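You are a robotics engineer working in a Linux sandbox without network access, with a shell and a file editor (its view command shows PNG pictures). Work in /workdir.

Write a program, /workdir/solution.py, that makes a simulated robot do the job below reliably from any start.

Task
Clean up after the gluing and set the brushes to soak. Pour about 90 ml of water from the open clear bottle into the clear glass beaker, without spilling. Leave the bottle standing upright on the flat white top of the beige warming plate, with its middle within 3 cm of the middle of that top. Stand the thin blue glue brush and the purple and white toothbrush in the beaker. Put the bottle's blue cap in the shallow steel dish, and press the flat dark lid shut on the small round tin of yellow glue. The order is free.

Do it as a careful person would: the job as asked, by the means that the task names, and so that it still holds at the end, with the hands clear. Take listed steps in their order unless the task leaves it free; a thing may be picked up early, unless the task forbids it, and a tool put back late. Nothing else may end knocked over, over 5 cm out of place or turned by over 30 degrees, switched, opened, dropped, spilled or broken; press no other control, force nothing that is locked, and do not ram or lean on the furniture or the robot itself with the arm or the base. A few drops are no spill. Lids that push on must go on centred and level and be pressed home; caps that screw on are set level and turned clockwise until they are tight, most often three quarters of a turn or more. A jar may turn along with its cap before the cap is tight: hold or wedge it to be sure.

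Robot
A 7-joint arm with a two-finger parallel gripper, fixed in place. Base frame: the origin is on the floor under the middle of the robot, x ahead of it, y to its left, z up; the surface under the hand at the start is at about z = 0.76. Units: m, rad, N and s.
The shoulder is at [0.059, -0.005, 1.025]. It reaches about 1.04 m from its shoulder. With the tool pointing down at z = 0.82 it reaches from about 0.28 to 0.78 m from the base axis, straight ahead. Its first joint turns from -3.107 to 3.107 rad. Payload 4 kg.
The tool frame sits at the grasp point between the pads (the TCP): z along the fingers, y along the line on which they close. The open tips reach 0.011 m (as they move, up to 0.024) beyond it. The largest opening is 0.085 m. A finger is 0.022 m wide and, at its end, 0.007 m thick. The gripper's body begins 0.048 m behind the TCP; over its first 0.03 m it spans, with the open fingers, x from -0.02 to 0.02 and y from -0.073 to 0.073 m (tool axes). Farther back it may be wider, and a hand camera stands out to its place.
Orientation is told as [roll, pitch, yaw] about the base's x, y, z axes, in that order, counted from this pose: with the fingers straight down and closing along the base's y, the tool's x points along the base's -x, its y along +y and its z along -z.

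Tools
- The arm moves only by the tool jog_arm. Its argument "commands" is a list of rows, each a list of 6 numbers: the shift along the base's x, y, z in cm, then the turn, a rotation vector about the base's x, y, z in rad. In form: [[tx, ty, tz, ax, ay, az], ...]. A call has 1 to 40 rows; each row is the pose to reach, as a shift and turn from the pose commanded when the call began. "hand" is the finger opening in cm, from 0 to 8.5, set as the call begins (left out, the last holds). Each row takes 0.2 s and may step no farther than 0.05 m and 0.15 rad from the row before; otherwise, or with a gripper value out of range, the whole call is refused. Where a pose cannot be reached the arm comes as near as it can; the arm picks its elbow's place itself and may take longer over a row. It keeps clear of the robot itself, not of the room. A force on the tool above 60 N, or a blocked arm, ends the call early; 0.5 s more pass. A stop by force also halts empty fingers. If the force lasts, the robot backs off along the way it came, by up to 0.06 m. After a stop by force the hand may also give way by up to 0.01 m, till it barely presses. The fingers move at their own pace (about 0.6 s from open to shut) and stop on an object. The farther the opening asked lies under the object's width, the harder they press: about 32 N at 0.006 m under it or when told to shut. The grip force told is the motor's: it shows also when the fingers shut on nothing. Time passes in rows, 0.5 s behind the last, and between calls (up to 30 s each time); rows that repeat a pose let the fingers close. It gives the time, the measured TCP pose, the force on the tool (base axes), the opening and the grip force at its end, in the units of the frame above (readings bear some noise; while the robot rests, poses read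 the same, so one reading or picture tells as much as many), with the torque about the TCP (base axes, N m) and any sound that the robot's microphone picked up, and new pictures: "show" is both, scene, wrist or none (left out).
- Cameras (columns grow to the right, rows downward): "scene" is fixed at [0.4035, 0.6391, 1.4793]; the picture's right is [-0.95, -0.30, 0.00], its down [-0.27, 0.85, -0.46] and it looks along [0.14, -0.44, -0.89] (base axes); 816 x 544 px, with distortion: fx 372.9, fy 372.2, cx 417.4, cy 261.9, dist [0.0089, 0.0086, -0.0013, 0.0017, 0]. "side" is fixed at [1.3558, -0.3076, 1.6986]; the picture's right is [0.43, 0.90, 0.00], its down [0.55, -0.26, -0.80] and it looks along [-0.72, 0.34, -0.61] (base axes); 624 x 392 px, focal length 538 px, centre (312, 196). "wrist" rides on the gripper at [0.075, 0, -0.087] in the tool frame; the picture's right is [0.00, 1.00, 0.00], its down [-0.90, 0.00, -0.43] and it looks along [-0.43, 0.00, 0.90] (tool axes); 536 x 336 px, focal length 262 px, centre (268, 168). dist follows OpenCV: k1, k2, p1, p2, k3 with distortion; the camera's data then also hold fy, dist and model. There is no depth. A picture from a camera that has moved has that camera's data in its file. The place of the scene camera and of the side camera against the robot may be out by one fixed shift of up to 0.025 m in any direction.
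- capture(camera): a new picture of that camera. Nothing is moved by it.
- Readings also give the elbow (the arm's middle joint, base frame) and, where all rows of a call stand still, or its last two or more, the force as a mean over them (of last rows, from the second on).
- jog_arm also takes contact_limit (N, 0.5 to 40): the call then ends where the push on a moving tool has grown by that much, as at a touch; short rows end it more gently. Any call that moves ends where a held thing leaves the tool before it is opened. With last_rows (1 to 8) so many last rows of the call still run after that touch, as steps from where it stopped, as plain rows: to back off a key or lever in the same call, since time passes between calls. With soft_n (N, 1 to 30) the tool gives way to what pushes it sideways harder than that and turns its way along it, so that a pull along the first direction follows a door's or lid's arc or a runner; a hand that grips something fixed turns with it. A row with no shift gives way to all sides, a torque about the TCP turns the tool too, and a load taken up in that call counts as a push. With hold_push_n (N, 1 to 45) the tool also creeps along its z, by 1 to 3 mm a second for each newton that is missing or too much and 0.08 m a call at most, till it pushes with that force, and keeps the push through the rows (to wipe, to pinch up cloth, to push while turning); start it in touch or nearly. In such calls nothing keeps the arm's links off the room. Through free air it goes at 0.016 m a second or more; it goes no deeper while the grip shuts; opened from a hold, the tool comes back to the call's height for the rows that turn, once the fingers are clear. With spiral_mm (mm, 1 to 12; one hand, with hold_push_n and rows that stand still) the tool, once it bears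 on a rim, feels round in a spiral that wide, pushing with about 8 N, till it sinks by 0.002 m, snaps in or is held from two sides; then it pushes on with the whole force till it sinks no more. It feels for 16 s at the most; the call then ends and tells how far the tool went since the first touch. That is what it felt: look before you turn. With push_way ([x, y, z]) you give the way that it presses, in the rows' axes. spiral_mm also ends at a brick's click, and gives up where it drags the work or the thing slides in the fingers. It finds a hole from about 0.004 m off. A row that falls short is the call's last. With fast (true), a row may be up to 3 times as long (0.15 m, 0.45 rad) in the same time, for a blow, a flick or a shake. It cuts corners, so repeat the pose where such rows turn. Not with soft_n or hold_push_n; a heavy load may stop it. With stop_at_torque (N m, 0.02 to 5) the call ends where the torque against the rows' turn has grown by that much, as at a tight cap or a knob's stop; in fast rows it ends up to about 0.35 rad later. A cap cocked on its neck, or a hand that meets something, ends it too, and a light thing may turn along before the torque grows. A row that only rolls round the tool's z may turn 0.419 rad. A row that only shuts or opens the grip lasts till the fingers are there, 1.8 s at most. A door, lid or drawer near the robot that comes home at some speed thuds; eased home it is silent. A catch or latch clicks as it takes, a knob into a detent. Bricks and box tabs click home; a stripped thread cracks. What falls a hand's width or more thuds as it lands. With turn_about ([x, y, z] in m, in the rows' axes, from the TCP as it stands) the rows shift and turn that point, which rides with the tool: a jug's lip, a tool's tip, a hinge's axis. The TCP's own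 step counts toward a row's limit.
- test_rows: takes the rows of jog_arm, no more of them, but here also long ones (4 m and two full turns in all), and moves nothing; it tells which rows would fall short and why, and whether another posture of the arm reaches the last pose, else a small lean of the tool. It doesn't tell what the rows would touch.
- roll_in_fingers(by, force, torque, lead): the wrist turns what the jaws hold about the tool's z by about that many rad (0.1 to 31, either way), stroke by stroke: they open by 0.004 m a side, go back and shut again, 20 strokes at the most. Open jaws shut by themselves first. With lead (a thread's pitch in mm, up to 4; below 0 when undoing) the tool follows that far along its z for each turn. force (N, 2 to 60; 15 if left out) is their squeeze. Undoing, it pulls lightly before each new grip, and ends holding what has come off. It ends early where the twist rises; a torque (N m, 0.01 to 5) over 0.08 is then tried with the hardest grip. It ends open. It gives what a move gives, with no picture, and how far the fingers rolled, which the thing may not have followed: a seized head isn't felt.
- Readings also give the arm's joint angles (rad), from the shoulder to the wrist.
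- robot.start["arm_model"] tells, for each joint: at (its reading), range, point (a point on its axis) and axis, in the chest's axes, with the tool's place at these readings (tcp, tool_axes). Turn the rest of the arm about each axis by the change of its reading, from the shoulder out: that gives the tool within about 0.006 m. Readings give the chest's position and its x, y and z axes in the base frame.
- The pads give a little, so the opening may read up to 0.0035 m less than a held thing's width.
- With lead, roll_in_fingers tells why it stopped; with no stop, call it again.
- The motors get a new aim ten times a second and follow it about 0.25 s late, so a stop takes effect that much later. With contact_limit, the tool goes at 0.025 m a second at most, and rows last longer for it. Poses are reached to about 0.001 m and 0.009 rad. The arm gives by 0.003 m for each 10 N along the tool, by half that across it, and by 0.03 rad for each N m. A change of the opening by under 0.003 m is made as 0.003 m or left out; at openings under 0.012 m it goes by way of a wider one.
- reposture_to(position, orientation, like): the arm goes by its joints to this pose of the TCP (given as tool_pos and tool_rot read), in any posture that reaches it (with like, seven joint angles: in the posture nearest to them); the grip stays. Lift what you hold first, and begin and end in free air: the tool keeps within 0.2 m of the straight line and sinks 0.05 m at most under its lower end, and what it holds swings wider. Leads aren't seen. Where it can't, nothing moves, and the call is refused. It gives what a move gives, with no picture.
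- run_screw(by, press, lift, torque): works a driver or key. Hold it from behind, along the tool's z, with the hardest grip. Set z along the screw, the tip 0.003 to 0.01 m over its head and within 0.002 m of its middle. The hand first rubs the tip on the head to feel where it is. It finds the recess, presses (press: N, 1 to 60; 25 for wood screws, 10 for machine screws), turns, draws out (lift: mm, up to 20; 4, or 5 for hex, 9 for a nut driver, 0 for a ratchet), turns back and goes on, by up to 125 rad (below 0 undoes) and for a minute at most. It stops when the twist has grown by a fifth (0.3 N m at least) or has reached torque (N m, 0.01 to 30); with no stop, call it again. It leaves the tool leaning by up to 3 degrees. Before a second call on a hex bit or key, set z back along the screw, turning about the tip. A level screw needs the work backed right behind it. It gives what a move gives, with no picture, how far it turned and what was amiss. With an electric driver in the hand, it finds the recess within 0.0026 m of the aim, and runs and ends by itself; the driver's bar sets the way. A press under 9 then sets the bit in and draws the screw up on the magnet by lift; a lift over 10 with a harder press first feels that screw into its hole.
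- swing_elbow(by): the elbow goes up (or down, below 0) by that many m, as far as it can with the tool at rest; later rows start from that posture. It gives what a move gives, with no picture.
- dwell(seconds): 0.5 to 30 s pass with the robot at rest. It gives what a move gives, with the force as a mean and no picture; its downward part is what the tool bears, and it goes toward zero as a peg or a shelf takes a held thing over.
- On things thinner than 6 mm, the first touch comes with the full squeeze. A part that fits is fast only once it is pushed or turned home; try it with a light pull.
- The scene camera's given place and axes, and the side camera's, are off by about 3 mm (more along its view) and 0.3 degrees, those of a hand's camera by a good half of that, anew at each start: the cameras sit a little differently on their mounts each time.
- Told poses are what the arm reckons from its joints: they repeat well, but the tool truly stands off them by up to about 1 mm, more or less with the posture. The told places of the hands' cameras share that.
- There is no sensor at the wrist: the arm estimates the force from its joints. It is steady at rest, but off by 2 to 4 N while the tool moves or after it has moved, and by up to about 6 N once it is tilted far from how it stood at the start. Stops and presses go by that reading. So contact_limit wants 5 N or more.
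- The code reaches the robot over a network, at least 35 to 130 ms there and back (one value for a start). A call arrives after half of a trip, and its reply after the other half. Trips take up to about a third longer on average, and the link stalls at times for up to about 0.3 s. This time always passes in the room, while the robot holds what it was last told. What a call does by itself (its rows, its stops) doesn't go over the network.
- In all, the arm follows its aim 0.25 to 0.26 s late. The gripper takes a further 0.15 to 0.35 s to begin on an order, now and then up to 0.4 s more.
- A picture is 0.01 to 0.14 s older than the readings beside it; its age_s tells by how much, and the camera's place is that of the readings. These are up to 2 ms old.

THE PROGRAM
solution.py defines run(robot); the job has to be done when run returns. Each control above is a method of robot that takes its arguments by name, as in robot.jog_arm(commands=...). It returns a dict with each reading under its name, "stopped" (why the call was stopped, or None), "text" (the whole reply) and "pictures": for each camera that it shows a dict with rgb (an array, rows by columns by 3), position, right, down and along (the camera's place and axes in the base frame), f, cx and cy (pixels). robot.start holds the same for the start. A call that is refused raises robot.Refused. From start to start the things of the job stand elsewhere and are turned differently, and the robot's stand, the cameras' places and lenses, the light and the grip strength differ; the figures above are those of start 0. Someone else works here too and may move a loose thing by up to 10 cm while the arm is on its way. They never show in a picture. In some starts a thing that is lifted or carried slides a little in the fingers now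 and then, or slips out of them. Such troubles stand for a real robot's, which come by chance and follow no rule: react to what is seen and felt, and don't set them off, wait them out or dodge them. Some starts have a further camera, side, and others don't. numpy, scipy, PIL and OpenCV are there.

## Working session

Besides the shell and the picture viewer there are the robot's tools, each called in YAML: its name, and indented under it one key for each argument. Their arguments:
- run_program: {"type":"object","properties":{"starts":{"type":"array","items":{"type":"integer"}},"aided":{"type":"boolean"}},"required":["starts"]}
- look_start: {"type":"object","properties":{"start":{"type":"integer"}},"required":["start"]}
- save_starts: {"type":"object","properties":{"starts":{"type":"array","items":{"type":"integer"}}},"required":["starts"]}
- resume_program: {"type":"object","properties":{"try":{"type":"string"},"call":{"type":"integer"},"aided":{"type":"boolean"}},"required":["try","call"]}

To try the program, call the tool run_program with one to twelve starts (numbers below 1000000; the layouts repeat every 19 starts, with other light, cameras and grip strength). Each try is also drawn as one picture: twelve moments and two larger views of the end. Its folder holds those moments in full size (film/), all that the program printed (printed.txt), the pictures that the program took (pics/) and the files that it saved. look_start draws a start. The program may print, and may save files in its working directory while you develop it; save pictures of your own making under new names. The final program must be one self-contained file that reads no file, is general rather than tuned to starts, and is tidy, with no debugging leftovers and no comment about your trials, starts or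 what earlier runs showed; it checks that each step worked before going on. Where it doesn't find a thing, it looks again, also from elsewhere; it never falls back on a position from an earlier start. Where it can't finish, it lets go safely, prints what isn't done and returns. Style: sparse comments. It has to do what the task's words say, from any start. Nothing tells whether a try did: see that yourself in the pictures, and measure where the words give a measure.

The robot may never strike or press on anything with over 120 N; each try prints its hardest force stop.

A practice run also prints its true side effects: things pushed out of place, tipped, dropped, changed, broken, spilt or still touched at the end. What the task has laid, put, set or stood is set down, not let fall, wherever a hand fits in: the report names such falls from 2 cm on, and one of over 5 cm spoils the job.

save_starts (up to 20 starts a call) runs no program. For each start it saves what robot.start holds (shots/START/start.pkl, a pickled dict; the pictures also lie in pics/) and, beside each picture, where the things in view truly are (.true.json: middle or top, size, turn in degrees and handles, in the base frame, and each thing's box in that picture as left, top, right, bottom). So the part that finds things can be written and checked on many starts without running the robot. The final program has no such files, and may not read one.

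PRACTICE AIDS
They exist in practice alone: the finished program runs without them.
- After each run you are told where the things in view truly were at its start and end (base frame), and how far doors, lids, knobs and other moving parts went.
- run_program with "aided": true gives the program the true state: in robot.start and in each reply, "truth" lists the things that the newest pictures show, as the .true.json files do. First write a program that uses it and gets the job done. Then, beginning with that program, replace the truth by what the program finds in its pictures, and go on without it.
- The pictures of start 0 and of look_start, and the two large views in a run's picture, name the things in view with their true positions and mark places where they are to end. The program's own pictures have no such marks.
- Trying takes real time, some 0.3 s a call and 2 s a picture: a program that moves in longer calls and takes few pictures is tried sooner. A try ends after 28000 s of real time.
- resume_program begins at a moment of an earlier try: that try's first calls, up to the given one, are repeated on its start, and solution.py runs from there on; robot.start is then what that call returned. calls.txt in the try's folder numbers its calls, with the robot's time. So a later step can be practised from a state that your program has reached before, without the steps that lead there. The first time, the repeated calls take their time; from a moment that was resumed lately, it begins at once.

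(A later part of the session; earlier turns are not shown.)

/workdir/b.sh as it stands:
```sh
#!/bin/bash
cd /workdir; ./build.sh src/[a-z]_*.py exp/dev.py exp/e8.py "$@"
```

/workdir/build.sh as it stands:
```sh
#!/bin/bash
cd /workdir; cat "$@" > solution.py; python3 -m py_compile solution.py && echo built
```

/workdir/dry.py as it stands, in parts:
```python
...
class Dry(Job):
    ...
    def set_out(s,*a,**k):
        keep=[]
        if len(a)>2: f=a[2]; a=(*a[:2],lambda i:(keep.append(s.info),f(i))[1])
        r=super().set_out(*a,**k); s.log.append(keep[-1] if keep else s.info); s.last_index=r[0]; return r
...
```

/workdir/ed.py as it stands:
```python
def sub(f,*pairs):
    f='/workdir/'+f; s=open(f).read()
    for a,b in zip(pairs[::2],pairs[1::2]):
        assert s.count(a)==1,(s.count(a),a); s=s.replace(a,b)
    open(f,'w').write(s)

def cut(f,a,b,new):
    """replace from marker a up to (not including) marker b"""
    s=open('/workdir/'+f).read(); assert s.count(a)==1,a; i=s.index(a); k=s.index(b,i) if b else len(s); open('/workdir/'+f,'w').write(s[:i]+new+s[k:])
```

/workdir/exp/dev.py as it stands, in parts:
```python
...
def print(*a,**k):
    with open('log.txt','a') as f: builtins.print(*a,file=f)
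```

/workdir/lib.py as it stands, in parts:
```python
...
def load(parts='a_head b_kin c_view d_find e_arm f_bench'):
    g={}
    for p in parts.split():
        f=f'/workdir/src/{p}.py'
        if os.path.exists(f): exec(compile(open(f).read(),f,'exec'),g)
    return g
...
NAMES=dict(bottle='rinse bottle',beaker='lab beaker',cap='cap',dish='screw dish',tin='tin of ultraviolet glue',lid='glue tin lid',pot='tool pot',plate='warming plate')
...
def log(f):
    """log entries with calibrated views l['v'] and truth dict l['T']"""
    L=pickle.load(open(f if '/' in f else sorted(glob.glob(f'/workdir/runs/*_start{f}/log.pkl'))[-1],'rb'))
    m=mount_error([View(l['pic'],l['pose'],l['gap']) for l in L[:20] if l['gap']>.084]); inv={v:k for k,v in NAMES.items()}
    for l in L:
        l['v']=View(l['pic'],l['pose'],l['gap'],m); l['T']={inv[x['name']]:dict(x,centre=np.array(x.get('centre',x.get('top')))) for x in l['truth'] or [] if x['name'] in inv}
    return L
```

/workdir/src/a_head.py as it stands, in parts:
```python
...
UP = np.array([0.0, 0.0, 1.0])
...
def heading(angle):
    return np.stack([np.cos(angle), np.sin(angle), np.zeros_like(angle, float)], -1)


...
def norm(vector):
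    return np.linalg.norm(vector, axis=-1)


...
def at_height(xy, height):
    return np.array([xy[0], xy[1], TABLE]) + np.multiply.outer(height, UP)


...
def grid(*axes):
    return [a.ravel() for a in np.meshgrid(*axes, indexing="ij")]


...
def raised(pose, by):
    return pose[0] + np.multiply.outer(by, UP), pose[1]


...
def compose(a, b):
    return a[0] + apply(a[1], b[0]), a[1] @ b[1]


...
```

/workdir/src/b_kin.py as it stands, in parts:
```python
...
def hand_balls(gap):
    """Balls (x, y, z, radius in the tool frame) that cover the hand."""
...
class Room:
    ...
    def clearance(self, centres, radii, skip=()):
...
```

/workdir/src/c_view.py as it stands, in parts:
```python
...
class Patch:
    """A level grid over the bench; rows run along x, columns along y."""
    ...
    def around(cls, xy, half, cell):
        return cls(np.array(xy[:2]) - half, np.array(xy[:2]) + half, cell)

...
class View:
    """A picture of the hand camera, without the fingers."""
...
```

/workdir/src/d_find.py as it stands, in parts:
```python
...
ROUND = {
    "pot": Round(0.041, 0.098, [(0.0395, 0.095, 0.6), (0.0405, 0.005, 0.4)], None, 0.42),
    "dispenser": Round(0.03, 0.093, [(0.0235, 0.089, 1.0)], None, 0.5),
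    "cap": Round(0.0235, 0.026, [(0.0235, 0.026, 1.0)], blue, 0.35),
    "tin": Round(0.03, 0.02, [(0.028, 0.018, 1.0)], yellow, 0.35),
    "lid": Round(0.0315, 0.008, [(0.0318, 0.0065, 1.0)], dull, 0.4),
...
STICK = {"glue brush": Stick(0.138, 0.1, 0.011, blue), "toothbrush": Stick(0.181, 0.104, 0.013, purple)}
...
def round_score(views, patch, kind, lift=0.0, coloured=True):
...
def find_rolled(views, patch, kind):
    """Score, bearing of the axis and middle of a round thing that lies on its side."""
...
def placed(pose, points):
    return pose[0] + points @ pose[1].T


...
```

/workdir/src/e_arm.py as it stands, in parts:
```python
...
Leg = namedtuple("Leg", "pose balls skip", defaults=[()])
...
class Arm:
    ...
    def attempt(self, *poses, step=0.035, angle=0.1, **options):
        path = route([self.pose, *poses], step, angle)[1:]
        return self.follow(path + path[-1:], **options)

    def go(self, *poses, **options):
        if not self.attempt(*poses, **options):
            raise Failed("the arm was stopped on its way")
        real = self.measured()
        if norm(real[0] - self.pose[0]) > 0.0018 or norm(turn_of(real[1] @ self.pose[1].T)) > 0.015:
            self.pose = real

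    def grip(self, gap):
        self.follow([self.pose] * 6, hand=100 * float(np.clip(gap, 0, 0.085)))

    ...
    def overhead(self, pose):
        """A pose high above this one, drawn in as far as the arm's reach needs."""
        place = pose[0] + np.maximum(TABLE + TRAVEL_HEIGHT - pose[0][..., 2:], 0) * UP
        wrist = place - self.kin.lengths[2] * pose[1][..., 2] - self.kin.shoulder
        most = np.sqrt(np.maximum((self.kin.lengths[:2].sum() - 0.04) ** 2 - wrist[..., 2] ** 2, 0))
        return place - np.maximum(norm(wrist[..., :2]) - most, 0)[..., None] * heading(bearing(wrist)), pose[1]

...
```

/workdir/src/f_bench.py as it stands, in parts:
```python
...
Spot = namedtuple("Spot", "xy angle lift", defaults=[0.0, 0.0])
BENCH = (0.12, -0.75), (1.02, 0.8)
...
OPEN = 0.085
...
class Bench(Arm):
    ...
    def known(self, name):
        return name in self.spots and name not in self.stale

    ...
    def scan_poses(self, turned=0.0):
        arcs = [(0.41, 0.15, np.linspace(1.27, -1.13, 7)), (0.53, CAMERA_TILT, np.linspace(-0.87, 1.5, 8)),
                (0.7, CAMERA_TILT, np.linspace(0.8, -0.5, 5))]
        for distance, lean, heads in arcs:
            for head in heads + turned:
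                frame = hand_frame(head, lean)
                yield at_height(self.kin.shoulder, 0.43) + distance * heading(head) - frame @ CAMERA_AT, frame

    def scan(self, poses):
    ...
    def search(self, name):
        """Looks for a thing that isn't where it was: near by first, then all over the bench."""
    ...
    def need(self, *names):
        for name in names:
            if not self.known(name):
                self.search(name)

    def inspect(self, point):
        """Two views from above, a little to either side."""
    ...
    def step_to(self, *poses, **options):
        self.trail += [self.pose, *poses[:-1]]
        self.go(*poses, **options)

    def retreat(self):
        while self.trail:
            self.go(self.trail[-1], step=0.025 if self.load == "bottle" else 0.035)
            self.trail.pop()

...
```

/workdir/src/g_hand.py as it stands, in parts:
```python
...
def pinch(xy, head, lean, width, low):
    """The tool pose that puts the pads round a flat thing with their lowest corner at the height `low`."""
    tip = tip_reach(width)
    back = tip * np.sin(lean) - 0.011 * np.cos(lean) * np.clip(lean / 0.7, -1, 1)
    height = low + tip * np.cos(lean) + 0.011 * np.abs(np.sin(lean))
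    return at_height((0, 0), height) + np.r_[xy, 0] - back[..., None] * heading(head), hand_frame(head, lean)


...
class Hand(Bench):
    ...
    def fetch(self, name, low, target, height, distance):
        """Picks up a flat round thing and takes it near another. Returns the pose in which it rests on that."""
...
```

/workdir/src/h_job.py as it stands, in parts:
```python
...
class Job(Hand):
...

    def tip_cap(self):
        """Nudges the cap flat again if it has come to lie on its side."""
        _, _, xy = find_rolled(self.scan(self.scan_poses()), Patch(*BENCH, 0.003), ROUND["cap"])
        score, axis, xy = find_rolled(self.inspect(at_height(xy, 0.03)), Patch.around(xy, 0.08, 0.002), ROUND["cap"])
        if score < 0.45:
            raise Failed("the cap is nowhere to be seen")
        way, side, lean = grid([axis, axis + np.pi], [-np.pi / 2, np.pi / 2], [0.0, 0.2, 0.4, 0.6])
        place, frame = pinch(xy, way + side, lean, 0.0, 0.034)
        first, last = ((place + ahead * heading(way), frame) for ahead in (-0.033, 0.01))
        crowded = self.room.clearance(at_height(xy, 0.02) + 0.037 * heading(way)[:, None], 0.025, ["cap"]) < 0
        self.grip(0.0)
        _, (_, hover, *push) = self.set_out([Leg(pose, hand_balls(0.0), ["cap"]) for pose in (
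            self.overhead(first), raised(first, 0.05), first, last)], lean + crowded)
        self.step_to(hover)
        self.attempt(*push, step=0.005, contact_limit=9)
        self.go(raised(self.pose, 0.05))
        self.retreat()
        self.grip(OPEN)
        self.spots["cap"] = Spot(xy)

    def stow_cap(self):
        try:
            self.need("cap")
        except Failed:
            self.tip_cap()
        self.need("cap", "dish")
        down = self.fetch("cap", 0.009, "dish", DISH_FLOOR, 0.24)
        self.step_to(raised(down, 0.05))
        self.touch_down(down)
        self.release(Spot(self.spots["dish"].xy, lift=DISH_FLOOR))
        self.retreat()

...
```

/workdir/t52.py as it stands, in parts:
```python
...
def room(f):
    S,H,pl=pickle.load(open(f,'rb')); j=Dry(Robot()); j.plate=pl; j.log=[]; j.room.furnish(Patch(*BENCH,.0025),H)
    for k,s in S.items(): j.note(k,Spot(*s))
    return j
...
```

```bash
cd /workdir && cat lib.py | head -30; cat > t82.py <<'EOF'
from lib import *
import glob
def vw(p): return View(p['pic'],p['pose'],p['gap'])
for f in sorted(glob.glob('runs/02[23]_*/log.pkl')):
    L=pickle.load(open(f,'rb')); V=[vw(p) for p in L[:20]]
    s,a,xy=find_rolled(V,Patch(*BENCH,.003),ROUND['cap']); cap=L[21]['spots']['cap'][0]
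    ins=[i for i,p in enumerate(L) if 'cap_stowed' in p['tag']][-2:]; d=L[ins[0]]['spots']['dish'][0]
    print(f[5:19],'survey %.2f'%s,(xy-cap).round(2),'ring %.2f'%round_score(V,Patch.around(cap,.06,.0015),ROUND['cap']).max(),'dish %.2f'%find_rolled([vw(L[i]) for i in ins],Patch.around(d,.08,.002),ROUND['cap'])[0],flush=True)
EOF
python3 t82.py
```

```text
import pickle,glob,os,sys,time
import numpy as np
def load(parts='a_head b_kin c_view d_find e_arm f_bench'):
    g={}
    for p in parts.split():
        f=f'/workdir/src/{p}.py'
        if os.path.exists(f): exec(compile(open(f).read(),f,'exec'),g)
    return g
G=load(); globals().update({k:v for k,v in G.items() if not k.startswith('__')})
NAMES=dict(bottle='rinse bottle',beaker='lab beaker',cap='cap',dish='screw dish',tin='tin of ultraviolet glue',lid='glue tin lid',pot='tool pot',plate='warming plate')
NAMES.update({'glue brush':'glue brush','toothbrush':'toothbrush'})
def scan(f,n=None):
    L=pickle.load(open(f,'rb'))[:n]; T={}
    for l in L:
        for x in l['truth'] or []: T.setdefault(x['name'],dict(x,centre=x.get('centre',x.get('top'))))
    return [View(l['pic'],l['pose'],l['gap']) for l in L],{k:T[v] for k,v in NAMES.items() if v in T}
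SCANS=sorted(glob.glob('/workdir/runs/009_*/log.pkl'))
OLD=sorted(glob.glob('/workdir/runs/007_*/log.pkl'))
def log(f):
    """log entries with calibrated views l['v'] and truth dict l['T']"""
    L=pickle.load(open(f if '/' in f else sorted(glob.glob(f'/workdir/runs/*_start{f}/log.pkl'))[-1],'rb'))
    m=mount_error([View(l['pic'],l['pose'],l['gap']) for l in L[:20] if l['gap']>.084]); inv={v:k for k,v in NAMES.items()}
    for l in L:
        l['v']=View(l['pic'],l['pose'],l['gap'],m); l['T']={inv[x['name']]:dict(x,centre=np.array(x.get('centre',x.get('top')))) for x in l['truth'] or [] if x['name'] in inv}
    return L
022_start62001 survey 0.57 [-0.03  0.04] ring 0.77 dish 0.64
022_start62009 survey 0.54 [-0.  0.] ring 0.88 dish 0.62
022_start63000 survey 0.57 [-0.01 -0.  ] ring 0.85 dish 0.62
022_start63001 survey 0.57 [-0.01  0.  ] ring 0.85 dish 0.61
022_start63002 survey 0.56 [-0.   -0.01] ring 0.84 dish 0.61
022_start63003 survey 0.58 [-0. -0.] ring 0.87 dish 0.64
022_start63004 survey 0.59 [-0. -0.] ring 0.83 dish 0.61
022_start63005 survey 0.52 [0.01 0.08] ring 0.31 dish 0.60
022_start63006 survey 0.56 [-0.06  0.05] ring 0.50 dish 0.60
022_start63007 survey 0.58 [0.05 0.06] ring 0.56 dish 0.61
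022_start63008 survey 0.56 [0.08 0.05] ring 0.04 dish 0.63
022_start63009 survey 0.56 [ 0.09 -0.01] ring 0.05 dish 0.61
023_start63010 survey 0.58 [0. 0.] ring 0.79 dish 0.62
023_start63011 survey 0.52 [0.21 0.74] ring 0.71 dish 0.82
023_start63012 survey 0.51 [-0. -0.] ring 0.89 dish 0.62
023_start63013 survey 0.55 [-0. -0.] ring 0.86 dish 0.59
```

```bash
cd /workdir && cat > /tmp/e3.py <<'EOF'
from ed import *
cut('src/h_job.py','    def tip_cap(self):','        down = self.fetch("cap"','''    def nudge(self, xy, axis):
        """Tips the cap flat from its side."""
        way, side, lean = grid([axis, axis + np.pi], [-np.pi / 2, np.pi / 2], [0.0, 0.2, 0.4, 0.6])
        place, frame = pinch(xy, way + side, lean, 0.0, 0.034)
        first, last = ((place + ahead * heading(way), frame) for ahead in (-0.033, 0.01))
        crowded = self.room.clearance(at_height(xy, 0.02) + 0.037 * heading(way)[:, None], 0.025, ["cap"]) < 0
        legs = [Leg(pose, hand_balls(0.0), ["cap"]) for pose in (self.overhead(first), raised(first, 0.05), first, last)]
        _, (_, hover, *push) = self.set_out(legs, lean + crowded)
        self.spots["cap"] = Spot(xy)
        self.stale.add("cap")
        self.grip(0.0)
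        self.step_to(hover)
        self.attempt(*push, step=0.005, contact_limit=9)
        self.go(raised(self.pose, 0.05))
        self.retreat()
        self.grip(OPEN)

    def retrieve_cap(self):
        """Looks for the lost cap, which may have rolled off and lie on its side."""
        kind = ROUND["cap"]
        try:
            self.search("cap")
            xy = self.spots["cap"].xy
        except Failed:
            xy = find_rolled(self.scan(self.scan_poses()), Patch(*BENCH, 0.003), kind)[2]
        views, near = self.inspect(at_height(xy, 0.03)), Patch.around(xy, 0.07, 0.0015)
        score, axis, xy = find_rolled(views, near, kind)
        if score > max(0.6, round_score(views, near, kind).max()):
            self.nudge(xy, axis)

    def stow_cap(self):
        if not self.known("cap"):
            self.retrieve_cap()
        self.need("cap", "dish")
''')
EOF
PYTHONPATH=. python3 /tmp/e3.py; sed -i 's/round(r\[1\],2),r\[2\].round(4),tb(LOG\[-1\]\[.truth.\] or \[\],.cap.) and tpose(tb(LOG\[-1\]\[.truth.\],.cap.))/float(round(r[1],2)),r[2].round(3).tolist(),(tb(LOG[-1]["truth"] or [],"cap") or {}).get("tilt")/' exp/r_side.py; head -1 exp/r_side.py; ./b.sh exp/r_side.py
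```

```text
find_rolled=logged(find_rolled,lambda r:(round(r[0],2),float(round(r[1],2)),r[2].round(3).tolist(),(tb(LOG[-1]["truth"] or [],"cap") or {}).get("tilt")))
built
```

run_program:
  starts: [63011,63012,63013,63014,63015,63016]
  aided: true

```text
start 63011: the program ran to its end; ended at 211 s after 119 calls; force stops 0; side effects: none; picture: runs/024_start63011/film.png
truly, at the start (base frame, m): rinse bottle middle [0.303, -0.398, 0.828], turned -129.0 degrees; lab beaker middle [0.271, -0.188, 0.807], turned -107.0 degrees; warming plate top [0.547, -0.53, 0.834], turned -90.0 degrees; glue brush middle [0.589, -0.134, 0.766], turned -17.0 degrees; toothbrush middle [0.34, 0.04, 0.765], turned 0.0 degrees; cap middle [0.48, 0.02, 0.773], turned -90.0 degrees; screw dish middle [0.435, -0.1, 0.774], turned -90.0 degrees; tin of ultraviolet glue middle [0.771, 0.025, 0.77], turned -119.0 degrees; black wiping cloth middle [0.395, 0.152, 0.772], its own corners [[0.333, 0.18, 0.764], [0.344, 0.129, 0.782], [0.438, 0.119, 0.791], [0.46, 0.143, 0.76]], 36% lying open; alcohol dish middle [0.61, -0.02, 0.844], slid to -0.0 (shut 0.0, open 0.007); alcohol dispenser middle [0.61, -0.02, 0.797], turned -90.0 degrees; teal screwdriver middle [0.399, 0.355, 0.768], turned 13.0 degrees
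truly, at the end (base frame, m): rinse bottle middle [0.303, -0.398, 0.828], turned -129.0 degrees; lab beaker middle [0.271, -0.188, 0.807], turned -107.0 degrees; warming plate top [0.547, -0.53, 0.834], turned -90.0 degrees; glue brush middle [0.589, -0.134, 0.766], turned -17.0 degrees; toothbrush middle [0.34, 0.04, 0.765], turned 0.0 degrees; cap middle [0.435, -0.1, 0.782], turned 120.0 degrees; screw dish middle [0.435, -0.1, 0.774], turned -90.0 degrees; tin of ultraviolet glue middle [0.771, 0.025, 0.77], turned -119.0 degrees; alcohol dish middle [0.61, -0.02, 0.844], slid to -0.0 (shut 0.0, open 0.007); alcohol dispenser middle [0.61, -0.02, 0.797], turned -90.0 degrees; black wiping cloth middle [0.395, 0.152, 0.772], its own corners [[0.333, 0.18, 0.764], [0.344, 0.129, 0.782], [0.438, 0.119, 0.791], [0.46, 0.143, 0.76]], 36% lying open; glue tin lid middle [0.5, -0.21, 0.764], turned -90.0 degrees; tool pot middle [0.605, -0.212, 0.809], turned -90.0 degrees; cell charger plug middle [0.268, -0.3, 0.865], turned 90.0 degrees; blue back cover middle [0.585, 0.201, 0.761], turned 178.0 degrees; cell charger key middle [0.598, -0.297, 0.786], slid to -0.0 (shut 0.0, open 0.002)
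truly, parts that move: alcohol dish slides from 0 (shut) to 7 (open) mm: -0 at the start, -0 to -0 on the way, -0 at the end; cell charger key slides from 0 (shut) to 2 (open) mm: -0 at the start, -0 to -0 on the way, -0 at the end; flex cable end turns from -100 (shut) to 100 (open) degrees: -0 at the start, -0 to -0 on the way, -0 at the end; warming plate key slides from 0 (shut) to 2 (open) mm: -0 at the start, -0 to -0 on the way, -0 at the end; warming plate dial turns from -90 (shut) to 90 (open) degrees: -90 at the start, -90 to -90 on the way, -90 at the end
The job is done.

start 63012: the program ran to its end; ended at 213 s after 119 calls; force stops 0; side effects: none; picture: runs/024_start63012/film.png
truly, at the start (base frame, m): rinse bottle middle [0.385, -0.215, 0.828], turned -118.0 degrees; lab beaker middle [0.295, 0.12, 0.807], turned -135.0 degrees; warming plate top [0.547, -0.33, 0.834], turned -90.0 degrees; glue brush middle [0.595, 0.1, 0.766], turned 13.0 degrees; toothbrush middle [0.339, 0.266, 0.765], turned -4.0 degrees; cap middle [0.48, 0.22, 0.773], turned -90.0 degrees; screw dish middle [0.435, 0.1, 0.774], turned -90.0 degrees; tin of ultraviolet glue middle [0.815, 0.188, 0.77], turned -60.0 degrees; alcohol dish middle [0.61, 0.18, 0.844], slid to -0.0 (shut 0.0, open 0.007); alcohol dispenser middle [0.61, 0.18, 0.797], turned -90.0 degrees; tool pot middle [0.605, -0.012, 0.809], turned -90.0 degrees; glue tin lid middle [0.5, -0.01, 0.764], turned -90.0 degrees; cell charger plug middle [0.268, -0.1, 0.865], turned 90.0 degrees; black wiping cloth middle [0.395, 0.352, 0.772], its own corners [[0.333, 0.38, 0.764], [0.344, 0.329, 0.782], [0.438, 0.319, 0.791], [0.46, 0.343, 0.76]], 36% lying open; cell charger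 key middle [0.598, -0.097, 0.786], slid to -0.0 (shut 0.0, open 0.002); cell charger middle [0.547, -0.13, 0.774], turned 90.0 degrees
truly, at the end (base frame, m): rinse bottle middle [0.385, -0.215, 0.828], turned -118.0 degrees; lab beaker middle [0.295, 0.12, 0.807], turned -135.0 degrees; warming plate top [0.547, -0.33, 0.834], turned -90.0 degrees; glue brush middle [0.595, 0.1, 0.766], turned 13.0 degrees; toothbrush middle [0.339, 0.266, 0.765], turned -4.0 degrees; cap middle [0.435, 0.101, 0.785], turned 8.0 degrees; screw dish middle [0.435, 0.1, 0.774], turned -90.0 degrees; tin of ultraviolet glue middle [0.815, 0.188, 0.77], turned -60.0 degrees; alcohol dish middle [0.61, 0.18, 0.844], slid to -0.0 (shut 0.0, open 0.007); cell charger plug middle [0.268, -0.1, 0.865], turned 90.0 degrees; black wiping cloth middle [0.395, 0.352, 0.772], its own corners [[0.333, 0.38, 0.764], [0.344, 0.329, 0.782], [0.438, 0.319, 0.791], [0.46, 0.343, 0.76]], 36% lying open; alcohol dispenser middle [0.61, 0.18, 0.797], turned -90.0 degrees; glue tin lid middle [0.5, -0.01, 0.764], turned -90.0 degrees; tool pot middle [0.605, -0.012, 0.809], turned -90.0 degrees; cell charger cord middle [0.353, -0.118, 0.775]; cell charger key middle [0.598, -0.097, 0.786], slid to -0.0 (shut 0.0, open 0.002)
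truly, parts that move: alcohol dish slides from 0 (shut) to 7 (open) mm: -0 at the start, -0 to -0 on the way, -0 at the end; cell charger key slides from 0 (shut) to 2 (open) mm: -0 at the start, -0 to -0 on the way, -0 at the end; ultraviolet box lid turns from 0 (shut) to 100 (open) degrees: -0 at the start, -0 to -0 on the way, -0 at the end; warming plate dial turns from -90 (shut) to 90 (open) degrees: -90 at the start, -90 to -90 on the way, -90 at the end; flex cable end turns from -100 (shut) to 100 (open) degrees: -0 at the start, -0 to -0 on the way, -0 at the end; warming plate key slides from 0 (shut) to 2 (open) mm: -0 at the start, -0 to -0 on the way, -0 at the end; ultraviolet lamp box key slides from 0 (shut) to 2 (open) mm: -0 at the start, -0 to -0 on the way, -0 at the end
The job is done.

start 63013: the program ran to its end; ended at 328 s after 193 calls; force stops 0; side effects: none; picture: runs/024_start63013/film.png
truly, at the start (base frame, m): rinse bottle middle [0.326, 0.062, 0.828], turned -62.0 degrees; lab beaker middle [0.33, 0.221, 0.807], turned -178.0 degrees; warming plate top [0.597, -0.28, 0.834], turned -90.0 degrees; glue brush middle [0.765, 0.251, 0.766], turned -132.0 degrees; toothbrush middle [0.39, 0.29, 0.765], turned 0.0 degrees; cap middle [0.53, 0.27, 0.773], turned -90.0 degrees; screw dish middle [0.443, 0.049, 0.774], turned 9.0 degrees; tin of ultraviolet glue middle [0.766, -0.011, 0.77], turned 38.0 degrees; cell charger plug middle [0.318, -0.05, 0.865], turned 90.0 degrees; cell charger cord middle [0.403, -0.069, 0.775]; glue tin lid middle [0.55, 0.04, 0.764], turned -90.0 degrees; tool pot middle [0.655, 0.038, 0.809], turned -90.0 degrees; cell charger middle [0.597, -0.08, 0.774], turned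 90.0 degrees; cell charger key middle [0.648, -0.047, 0.786], slid to -0.0 (shut 0.0, open 0.002); warming plate plug middle [0.318, -0.25, 0.865], turned 90.0 degrees; alcohol dish middle [0.66, 0.23, 0.844], slid to -0.0 (shut 0.0, open 0.007)
truly, at the end (base frame, m): rinse bottle middle [0.326, 0.062, 0.828], turned -62.0 degrees; lab beaker middle [0.33, 0.221, 0.807], turned -178.0 degrees; warming plate top [0.597, -0.28, 0.834], turned -90.0 degrees; glue brush middle [0.765, 0.251, 0.766], turned -132.0 degrees; toothbrush middle [0.39, 0.29, 0.765], turned 0.0 degrees; cap middle [0.443, 0.051, 0.785], turned 155.0 degrees; screw dish middle [0.443, 0.049, 0.774], turned 9.0 degrees; tin of ultraviolet glue middle [0.766, -0.011, 0.77], turned 38.0 degrees; cell charger plug middle [0.318, -0.05, 0.865], turned 90.0 degrees; cell charger cord middle [0.403, -0.069, 0.775]; glue tin lid middle [0.55, 0.04, 0.764], turned -90.0 degrees; alcohol dish middle [0.66, 0.23, 0.844], slid to -0.0 (shut 0.0, open 0.007); tool pot middle [0.655, 0.038, 0.809], turned -90.0 degrees; alcohol dispenser middle [0.66, 0.23, 0.797], turned -90.0 degrees; cell charger middle [0.597, -0.08, 0.774], turned 90.0 degrees; cell charger key middle [0.648, -0.047, 0.786], slid to -0.0 (shut 0.0, open 0.002)
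truly, parts that move: cell charger key slides from 0 (shut) to 2 (open) mm: -0 at the start, -0 to -0 on the way, -0 at the end; alcohol dish slides from 0 (shut) to 7 (open) mm: -0 at the start, -0 to -0 on the way, -0 at the end; ultraviolet box lid turns from 0 (shut) to 100 (open) degrees: -0 at the start, -0 to -0 on the way, -0 at the end; warming plate key slides from 0 (shut) to 2 (open) mm: -0 at the start, -0 to -0 on the way, -0 at the end; warming plate dial turns from -90 (shut) to 90 (open) degrees: -90 at the start, -90 to -90 on the way, -90 at the end; screen cleaner spray trigger turns from 0 (shut) to 20 (open) degrees: -0 at the start, -0 to -0 on the way, -0 at the end; ultraviolet lamp box key slides from 0 (shut) to 2 (open) mm: -0 at the start, -0 to -0 on the way, -0 at the end
The job is done.

start 63014: the program ran to its end; ended at 298 s after 199 calls; force stops 0; side effects: none; picture: runs/024_start63014/film.png
truly, at the start (base frame, m): rinse bottle middle [0.306, 0.19, 0.828], turned 71.0 degrees; lab beaker middle [0.269, 0.357, 0.807], turned -60.0 degrees; warming plate top [0.547, -0.13, 0.834], turned -90.0 degrees; glue brush middle [0.584, 0.278, 0.766], turned 0.0 degrees; toothbrush middle [0.34, 0.44, 0.765], turned 0.0 degrees; cap middle [0.48, 0.42, 0.773], turned -90.0 degrees; screw dish middle [0.394, 0.312, 0.774], turned -105.0 degrees; tin of ultraviolet glue middle [0.76, 0.137, 0.77], turned -55.0 degrees; warming plate plug middle [0.268, -0.1, 0.865], turned 90.0 degrees; cell charger plug middle [0.268, 0.1, 0.865], turned 90.0 degrees; cell charger cord middle [0.353, 0.082, 0.775]; warming plate cord middle [0.358, -0.119, 0.774]; warming plate middle [0.547, -0.13, 0.797], turned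 90.0 degrees; cell charger middle [0.547, 0.07, 0.774], turned 90.0 degrees; cell charger key middle [0.598, 0.103, 0.786], slid to -0.0 (shut 0.0, open 0.002); warming plate dial middle [0.62, -0.108, 0.791], turned to -90.0 degrees (shut -90.0, open 90.0)
truly, at the end (base frame, m): rinse bottle middle [0.306, 0.19, 0.828], turned 71.0 degrees; lab beaker middle [0.269, 0.357, 0.807], turned -60.0 degrees; warming plate top [0.547, -0.13, 0.834], turned -90.0 degrees; glue brush middle [0.584, 0.278, 0.766], turned 0.0 degrees; toothbrush middle [0.34, 0.44, 0.765], turned 0.0 degrees; cap middle [0.394, 0.312, 0.785], turned -21.0 degrees; screw dish middle [0.394, 0.312, 0.774], turned -105.0 degrees; tin of ultraviolet glue middle [0.76, 0.137, 0.77], turned -55.0 degrees; cell charger plug middle [0.268, 0.1, 0.865], turned 90.0 degrees; alcohol dish middle [0.61, 0.38, 0.844], slid to -0.0 (shut 0.0, open 0.007); glue tin lid middle [0.5, 0.19, 0.764], turned -90.0 degrees; black wiping cloth middle [0.395, 0.552, 0.772], its own corners [[0.333, 0.58, 0.764], [0.344, 0.529, 0.782], [0.438, 0.519, 0.791], [0.46, 0.543, 0.76]], 36% lying open; cell charger cord middle [0.353, 0.082, 0.775]; alcohol dispenser middle [0.61, 0.38, 0.797], turned -90.0 degrees; tool pot middle [0.605, 0.188, 0.809], turned -90.0 degrees
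truly, parts that move: cell charger key slides from 0 (shut) to 2 (open) mm: -0 at the start, -0 to -0 on the way, -0 at the end; warming plate dial turns from -90 (shut) to 90 (open) degrees: -90 at the start, -90 to -90 on the way, -90 at the end; alcohol dish slides from 0 (shut) to 7 (open) mm: -0 at the start, -0 to -0 on the way, -0 at the end; ultraviolet box lid turns from 0 (shut) to 100 (open) degrees: -0 at the start, -0 to -0 on the way, -0 at the end; screen cleaner spray trigger turns from 0 (shut) to 20 (open) degrees: -0 at the start, -0 to -0 on the way, -0 at the end; warming plate key slides from 0 (shut) to 2 (open) mm: -0 at the start, -0 to -0 on the way, -0 at the end; ultraviolet lamp box key slides from 0 (shut) to 2 (open) mm: -0 at the start, -0 to -0 on the way, -0 at the end
The job is done.

start 63015: the program ran to its end; ended at 215 s after 119 calls; force stops 0; side effects: none; picture: runs/024_start63015/film.png
truly, at the start (base frame, m): rinse bottle middle [0.345, 0.227, 0.828], turned -66.0 degrees; lab beaker middle [0.235, 0.367, 0.807], turned 164.0 degrees; warming plate top [0.497, -0.08, 0.834], turned -90.0 degrees; glue brush middle [0.631, 0.4, 0.766], turned -103.0 degrees; toothbrush middle [0.287, 0.499, 0.765], turned -177.0 degrees; cap middle [0.43, 0.47, 0.773], turned -90.0 degrees; screw dish middle [0.365, 0.381, 0.774], turned -94.0 degrees; tin of ultraviolet glue middle [0.725, 0.298, 0.77], turned 72.0 degrees; warming plate middle [0.497, -0.08, 0.797], turned 90.0 degrees; warming plate plug middle [0.218, -0.05, 0.865], turned 90.0 degrees; warming plate dial middle [0.57, -0.058, 0.791], turned to -90.0 degrees (shut -90.0, open 90.0); warming plate key middle [0.564, -0.002, 0.793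], slid to -0.0 (shut 0.0, open 0.002); warming plate cord middle [0.308, -0.069, 0.774]; cell charger middle [0.497, 0.12, 0.774], turned 90.0 degrees; cell charger plug middle [0.218, 0.15, 0.865], turned 90.0 degrees; cell charger key middle [0.548, 0.153, 0.786], slid to -0.0 (shut 0.0, open 0.002)
truly, at the end (base frame, m): rinse bottle middle [0.345, 0.227, 0.828], turned -66.0 degrees; lab beaker middle [0.235, 0.367, 0.807], turned 164.0 degrees; warming plate top [0.497, -0.08, 0.834], turned -90.0 degrees; glue brush middle [0.631, 0.4, 0.766], turned -103.0 degrees; toothbrush middle [0.287, 0.499, 0.765], turned -177.0 degrees; cap middle [0.364, 0.381, 0.782], turned 46.0 degrees; screw dish middle [0.365, 0.381, 0.774], turned -94.0 degrees; tin of ultraviolet glue middle [0.725, 0.298, 0.77], turned 72.0 degrees; cell charger plug middle [0.218, 0.15, 0.865], turned 90.0 degrees; alcohol dish middle [0.56, 0.43, 0.844], slid to -0.0 (shut 0.0, open 0.007); black wiping cloth middle [0.345, 0.602, 0.772], its own corners [[0.283, 0.63, 0.764], [0.294, 0.579, 0.782], [0.388, 0.569, 0.791], [0.41, 0.593, 0.76]], 36% lying open; glue tin lid middle [0.45, 0.24, 0.764], turned -90.0 degrees; alcohol dispenser middle [0.56, 0.43, 0.797], turned -90.0 degrees; cell charger cord middle [0.303, 0.132, 0.775]; tool pot middle [0.555, 0.238, 0.809], turned -90.0 degrees
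truly, parts that move: warming plate dial turns from -90 (shut) to 90 (open) degrees: -90 at the start, -90 to -90 on the way, -90 at the end; warming plate key slides from 0 (shut) to 2 (open) mm: -0 at the start, -0 to -0 on the way, -0 at the end; cell charger key slides from 0 (shut) to 2 (open) mm: -0 at the start, -0 to -0 on the way, -0 at the end; alcohol dish slides from 0 (shut) to 7 (open) mm: -0 at the start, -0 to -0 on the way, -0 at the end; ultraviolet box lid turns from 0 (shut) to 100 (open) degrees: -0 at the start, -0 to -0 on the way, -0 at the end; ultraviolet lamp box key slides from 0 (shut) to 2 (open) mm: -0 at the start, -0 to -0 on the way, -0 at the end; screen cleaner spray trigger turns from 0 (shut) to 20 (open) degrees: -0 at the start, -0 to -0 on the way, -0 at the end
The job is done.

start 63016: the program ran to its end; ended at 217 s after 119 calls; force stops 0; side effects: none; picture: runs/024_start63016/film.png
truly, at the start (base frame, m): rinse bottle middle [0.225, 0.214, 0.828], turned -115.0 degrees; lab beaker middle [0.254, 0.345, 0.807], turned 69.0 degrees; warming plate top [0.497, -0.13, 0.834], turned -90.0 degrees; glue brush middle [0.546, 0.294, 0.766], turned -13.0 degrees; toothbrush middle [0.29, 0.44, 0.765], turned 0.0 degrees; cap middle [0.43, 0.42, 0.773], turned -90.0 degrees; screw dish middle [0.385, 0.3, 0.774], turned -90.0 degrees; tin of ultraviolet glue middle [0.659, 0.194, 0.77], turned 85.0 degrees; cell charger plug middle [0.218, 0.1, 0.865], turned 90.0 degrees
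truly, at the end (base frame, m): rinse bottle middle [0.225, 0.214, 0.828], turned -115.0 degrees; lab beaker middle [0.254, 0.345, 0.807], turned 69.0 degrees; warming plate top [0.497, -0.13, 0.834], turned -90.0 degrees; glue brush middle [0.546, 0.294, 0.766], turned -13.0 degrees; toothbrush middle [0.29, 0.44, 0.765], turned 0.0 degrees; cap middle [0.385, 0.3, 0.785], turned 70.0 degrees; screw dish middle [0.385, 0.3, 0.774], turned -90.0 degrees; tin of ultraviolet glue middle [0.659, 0.194, 0.77], turned 85.0 degrees; cell charger plug middle [0.218, 0.1, 0.865], turned 90.0 degrees; alcohol dish middle [0.56, 0.38, 0.844], slid to -0.0 (shut 0.0, open 0.007); glue tin lid middle [0.45, 0.19, 0.764], turned -90.0 degrees; cell charger cord middle [0.303, 0.082, 0.775]; alcohol dispenser middle [0.56, 0.38, 0.797], turned -90.0 degrees; black wiping cloth middle [0.345, 0.552, 0.772], its own corners [[0.283, 0.58, 0.764], [0.294, 0.529, 0.782], [0.388, 0.519, 0.791], [0.41, 0.543, 0.76]], 36% lying open; tool pot middle [0.555, 0.188, 0.809], turned -90.0 degrees; cell charger middle [0.497, 0.07, 0.774], turned 90.0 degrees
truly, parts that move: alcohol dish slides from 0 (shut) to 7 (open) mm: -0 at the start, -0 to -0 on the way, -0 at the end; cell charger key slides from 0 (shut) to 2 (open) mm: -0 at the start, -0 to -0 on the way, -0 at the end; warming plate key slides from 0 (shut) to 2 (open) mm: -0 at the start, -0 to -0 on the way, -0 at the end; warming plate dial turns from -90 (shut) to 90 (open) degrees: -90 at the start, -90 to -90 on the way, -90 at the end; ultraviolet box lid turns from 0 (shut) to 100 (open) degrees: -0 at the start, -0 to -0 on the way, -0 at the end; screen cleaner spray trigger turns from 0 (shut) to 20 (open) degrees: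 -0 at the start, -0 to -0 on the way, -0 at the end; ultraviolet lamp box key slides from 0 (shut) to 2 (open) mm: -0 at the start, -0 to -0 on the way, -0 at the end
The job is done.
```

```bash
cd /workdir && for s in 63011 63012 63013 63014 63015 63016; do echo == $s; grep -A70 "^SIDE" runs/024_start$s/log.txt | grep -E "find_rolled|detect.* cap [0-9]+ |: |jog" | sed -E 's/ to \[[^]]*\]| F \[[^]]*\]//g' | cut -c1-100 | head -16; done
```

```text
== 63011
SIDE:  [0.48 0.02]
  detect 21 cap 2 False False moved False err False
  detect 27 cap 6 True [0.5437 0.0242] moved 64 err [2.7 0.2]
   find_rolled 29 (0.73, 1.84, [0.542, 0.024], 90)
  detect 35 cap 6 True [ 0.5491 -0.0112] moved 36 err [0.1 0.8]
  detect 36 cap 1 True [ 0.5494 -0.0115] moved 0 err [0.4 0.5]
  jog 186.2 at [0.4356, -0.0999, 0.8018] load z 0.7691 0.0469 26.6 stopped in row 10: the force on t
  detect 39 cap 2 True [ 0.4353 -0.1008] moved 1 err [ 0.3 -0.8]
  detect 41 cap 2 True [ 0.4349 -0.1007] moved 0 err [-0.1 -0.7]
== 63012
SIDE:  [0.48  0.222]
  detect 21 cap 2 False False moved False err False
  detect 27 cap 6 True [0.4267 0.2187] moved 54 err [-0.3 -0.3]
   find_rolled 29 (0.7, 2.08, [0.427, 0.22], 90)
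  detect 35 cap 6 True [0.4413 0.1943] moved 30 err [-0.7  1.3]
  detect 36 cap 1 True [0.4416 0.1926] moved 2 err [-0.4 -0.4]
  jog 188.7 at [0.4362, 0.1016, 0.8019] load z 0.7714 0.0462 22.9 stopped in row 9: the force on the
  detect 39 cap 2 True [0.4352 0.1036] moved 2 err [0.2 2.6]
  detect 41 cap 2 True [0.4353 0.1035] moved 0 err [0.3 2.5]
== 63013
SIDE:  [0.531 0.269]
  detect 21 cap 2 False False moved False err False
  detect 27 cap 6 False False moved False err False
   find_rolled 49 (0.73, 2.34, [0.446, 0.175], 90)
  detect 55 cap 6 True [0.4154 0.2057] moved 43 err [ 1.4 -1.3]
  detect 56 cap 1 True [0.4143 0.2068] moved 2 err [ 0.3 -0.2]
  jog 230.9 at [0.4979, 0.1061, 0.8536] load z 0.8203 0.0038 2.8 stopped in row 5: the held thing le
put the cap in the dish: the arm was stopped on its way
  detect 58 cap 2 False False moved False err False
  detect 64 cap 6 True [0.4405 0.2292] moved 133 err [ 0.5 -0.8]
   find_rolled 66 (0.58, 1.58, [0.44, 0.237], 180)
  detect 67 cap 1 True [0.4397 0.2303] moved 1 err [-0.3  0.3]
  jog 302.0 at [0.4429, 0.0508, 0.8026] load z 0.7711 0.0464 20.3 stopped in row 9: the force on the
  detect 70 cap 2 True [0.4427 0.0504] moved 1 err [-0.3 -0.6]
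  detect 72 cap 2 True [0.4428 0.0502] moved 0 err [-0.2 -0.8]
== 63014
SIDE:  [0.48  0.419]
  detect 21 cap 2 False False moved False err False
  detect 27 cap 6 False False moved False err False
  detect 47 cap 20 False False moved False err False
   find_rolled 67 (0.72, 2.36, [0.473, 0.531], 90)
   find_rolled 69 (0.83, 2.36, [0.476, 0.531], 90)
  detect 75 cap 6 True [0.5019 0.5123] moved 32 err [-0.1 -0.7]
  detect 76 cap 1 True [0.5021 0.5116] moved 1 err [ 0.1 -1.4]
  jog 273.6 at [0.3956, 0.3117, 0.8031] load z 0.7711 0.0463 27.4 stopped in row 9: the force on the
  detect 79 cap 2 True [0.3942 0.3127] moved 1 err [0.2 0.7]
  detect 81 cap 2 True [0.3939 0.3124] moved 0 err [-0.1  0.4]
== 63015
SIDE:  [0.43  0.471]
  detect 21 cap 2 False False moved False err False
  detect 27 cap 6 True [0.4387 0.4767] moved 10 err [0.7 5.7]
   find_rolled 29 (0.76, 2.11, [0.439, 0.472], 90)
  detect 35 cap 6 True [0.4226 0.5026] moved 34 err [0.6 0.6]
  detect 36 cap 1 True [0.4222 0.5022] moved 1 err [0.2 0.2]
  jog 190.4 at [0.3635, 0.3809, 0.801] load z 0.7698 0.0464 35.5 stopped in row 10: the force on the
  detect 39 cap 2 True [0.3646 0.3826] moved 3 err [0.6 1.6]
  detect 41 cap 2 True [0.3645 0.3825] moved 0 err [0.5 1.5]
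== 63016
SIDE:  [0.43 0.42]
  detect 21 cap 2 False False moved False err False
  detect 27 cap 6 True [0.4265 0.5324] moved 112 err [-0.5  0.4]
   find_rolled 29 (0.83, 2.36, [0.425, 0.532], 90)
  detect 35 cap 6 True [0.4514 0.5132] moved 33 err [-0.6 -0.8]
  detect 36 cap 1 True [0.4514 0.5129] moved 0 err [-0.6 -1.1]
  jog 192.4 at [0.3846, 0.3016, 0.8029] load z 0.771 0.0465 22.6 stopped in row 10: the force on the
  detect 39 cap 2 True [0.3844 0.3012] moved 1 err [-0.6  1.2]
  detect 41 cap 2 True [0.3844 0.3013] moved 0 err [-0.6  1.3]
```

```bash
cd /workdir && cat > t83.py <<'EOF'
"""slides of lid, cap and sticks in the fingers, from the truth in dev logs"""
from lib import *
import re
n={}
for f in sorted(glob.glob('runs/01[4-7]_*/log.pkl')+glob.glob('runs/02[0-2]_*/log.pkl')):
    L=pickle.load(open(f,'rb'))
    for i,p in enumerate(L):
        ld=p.get('load')
        if ld and ld!='bottle':
            t=[x for x in p['truth'] or [] if x['name']==NAMES[ld]]
            if not t: continue
            t=t[0]; c=compose(p['pose'],p['held']); n[ld]=n.get(ld,0)+1
            mid=placed(c,np.array([STICK[ld].length/2,0,0]) if ld in STICK else UP*ROUND[ld].height/2)
            e=1000*(np.array(t['centre'])-mid)@p['pose'][1]
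            tilt=t.get('tilt',0); 
            if ld in STICK: bad=norm(e)>9
            else: bad=norm(e)>3 or 3<tilt<177
            if bad: print(f[5:19],i,ld,e.round(1),'tilt',tilt,p['tag'][:30])
print(n)
EOF
python3 t83.py
```

```text
014_start114/l 58 cap [-0.8 -0.4  3. ] tilt 2 confirm/fetch/stow_cap
014_start114/l 62 lid [-0.5 -0.1  2.8] tilt 7 confirm/fetch/seat_lid
014_start119/l 68 lid [-2.1  1.3  2.4] tilt 4 confirm/fetch/seat_lid
014_start119/l 78 lid [-1.7  0.3  2.6] tilt 0 confirm/fetch/seat_lid
017_start50004 64 lid [-0.5  1.5  3.1] tilt 3 confirm/fetch/seat_lid
017_start50009 64 lid [-0.   0.1  3.7] tilt 7 confirm/fetch/seat_lid
017_start50011 60 lid [ 1.5 -2.3  2.4] tilt 4 confirm/fetch/seat_lid
020_start60009 64 lid [ 1.1 -0.7  1.2] tilt 4 confirm/fetch/seat_lid
021_start61002 68 lid [1.8 0.1 3.6] tilt 7 confirm/fetch/seat_lid
021_start61002 69 lid [0.5 0.2 3.1] tilt 0 confirm/seat_lid/shut_tin
021_start62004 75 lid [0.  0.8 2.3] tilt 6 confirm/fetch/seat_lid
021_start62006 64 lid [-0.7 -0.3 -0.2] tilt 4 confirm/fetch/seat_lid
021_start62008 63 lid [-0.1  0.2  3.9] tilt 0 confirm/seat_lid/shut_tin
022_start63000 63 cap [-1.1 -0.5 -4. ] tilt 1 confirm/fetch/stow_cap
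022_start63000 64 cap [-0.6 -0.2 -4.1] tilt 1 confirm/fetch/stow_cap
022_start63005 78 toothbrush [-8.2 -0.2  5.3] tilt 5 confirm/soak
022_start63006 68 cap [-0.3  0.  -5.9] tilt 0 confirm/fetch/stow_cap
{'cap': 71, 'lid': 100, 'glue brush': 96, 'toothbrush': 96}
```

```bash
cd /workdir && ./build.sh src/[a-z]_*.py && cat > unused.py <<'EOF'
import ast,re,collections
s=open('solution.py').read(); T=ast.parse(s)
use=collections.Counter()
for n in ast.walk(T):
    if isinstance(n,ast.Name) and isinstance(n.ctx,ast.Load): use[n.id]+=1
    if isinstance(n,ast.Attribute) and isinstance(n.ctx,ast.Load): use[n.attr]+=1
for n in ast.walk(T):
    if isinstance(n,(ast.FunctionDef,ast.ClassDef)) and not use[n.name] and not n.name.startswith('__'): print('unused def',n.name)
    if isinstance(n,ast.Attribute) and isinstance(n.ctx,ast.Store) and not use[n.attr]: print('unused attr',n.attr)
    if isinstance(n,ast.alias) and not use[n.asname or n.name]: print('unused import',n.name)
    if isinstance(n,ast.FunctionDef):
        loads={m.id for m in ast.walk(n) if isinstance(m,ast.Name) and isinstance(m.ctx,ast.Load)}
        st={m.id for m in ast.walk(n) if isinstance(m,ast.Name) and isinstance(m.ctx,ast.Store)}|{a.arg for a in n.args.args}
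        u=st-loads-{'_','self'}
        if u: print('unused local',n.name,u)
for n in T.body:
    if isinstance(n,ast.Assign):
        for m in ast.walk(n.targets[0]):
            if isinstance(m,ast.Name) and not use[m.id]: print('unused const',m.id)
print(len(s.split('\n')),'lines; longest',max(map(len,s.split('\n'))))
EOF
python3 unused.py; grep -n "coloured\|floor=\|tallest\|opening=" solution.py | cut -c1-140
```

```text
built
unused local yellow {'r'}
unused local find_bar {'views'}
unused def run
unused import signal
unused local soak {'away'}
1764 lines; longest 132
357:def ring_votes(views, patch, radius, height, floor=2.0):
432:def round_score(views, patch, kind, lift=0.0, coloured=True):
437:    if kind.colour and coloured:
521:def height_map(views, patch, tallest=0.2):
531:    for height in np.arange(0, tallest, 0.004):
1235:    def close_on(self, name, pose, opening=OPEN):
```

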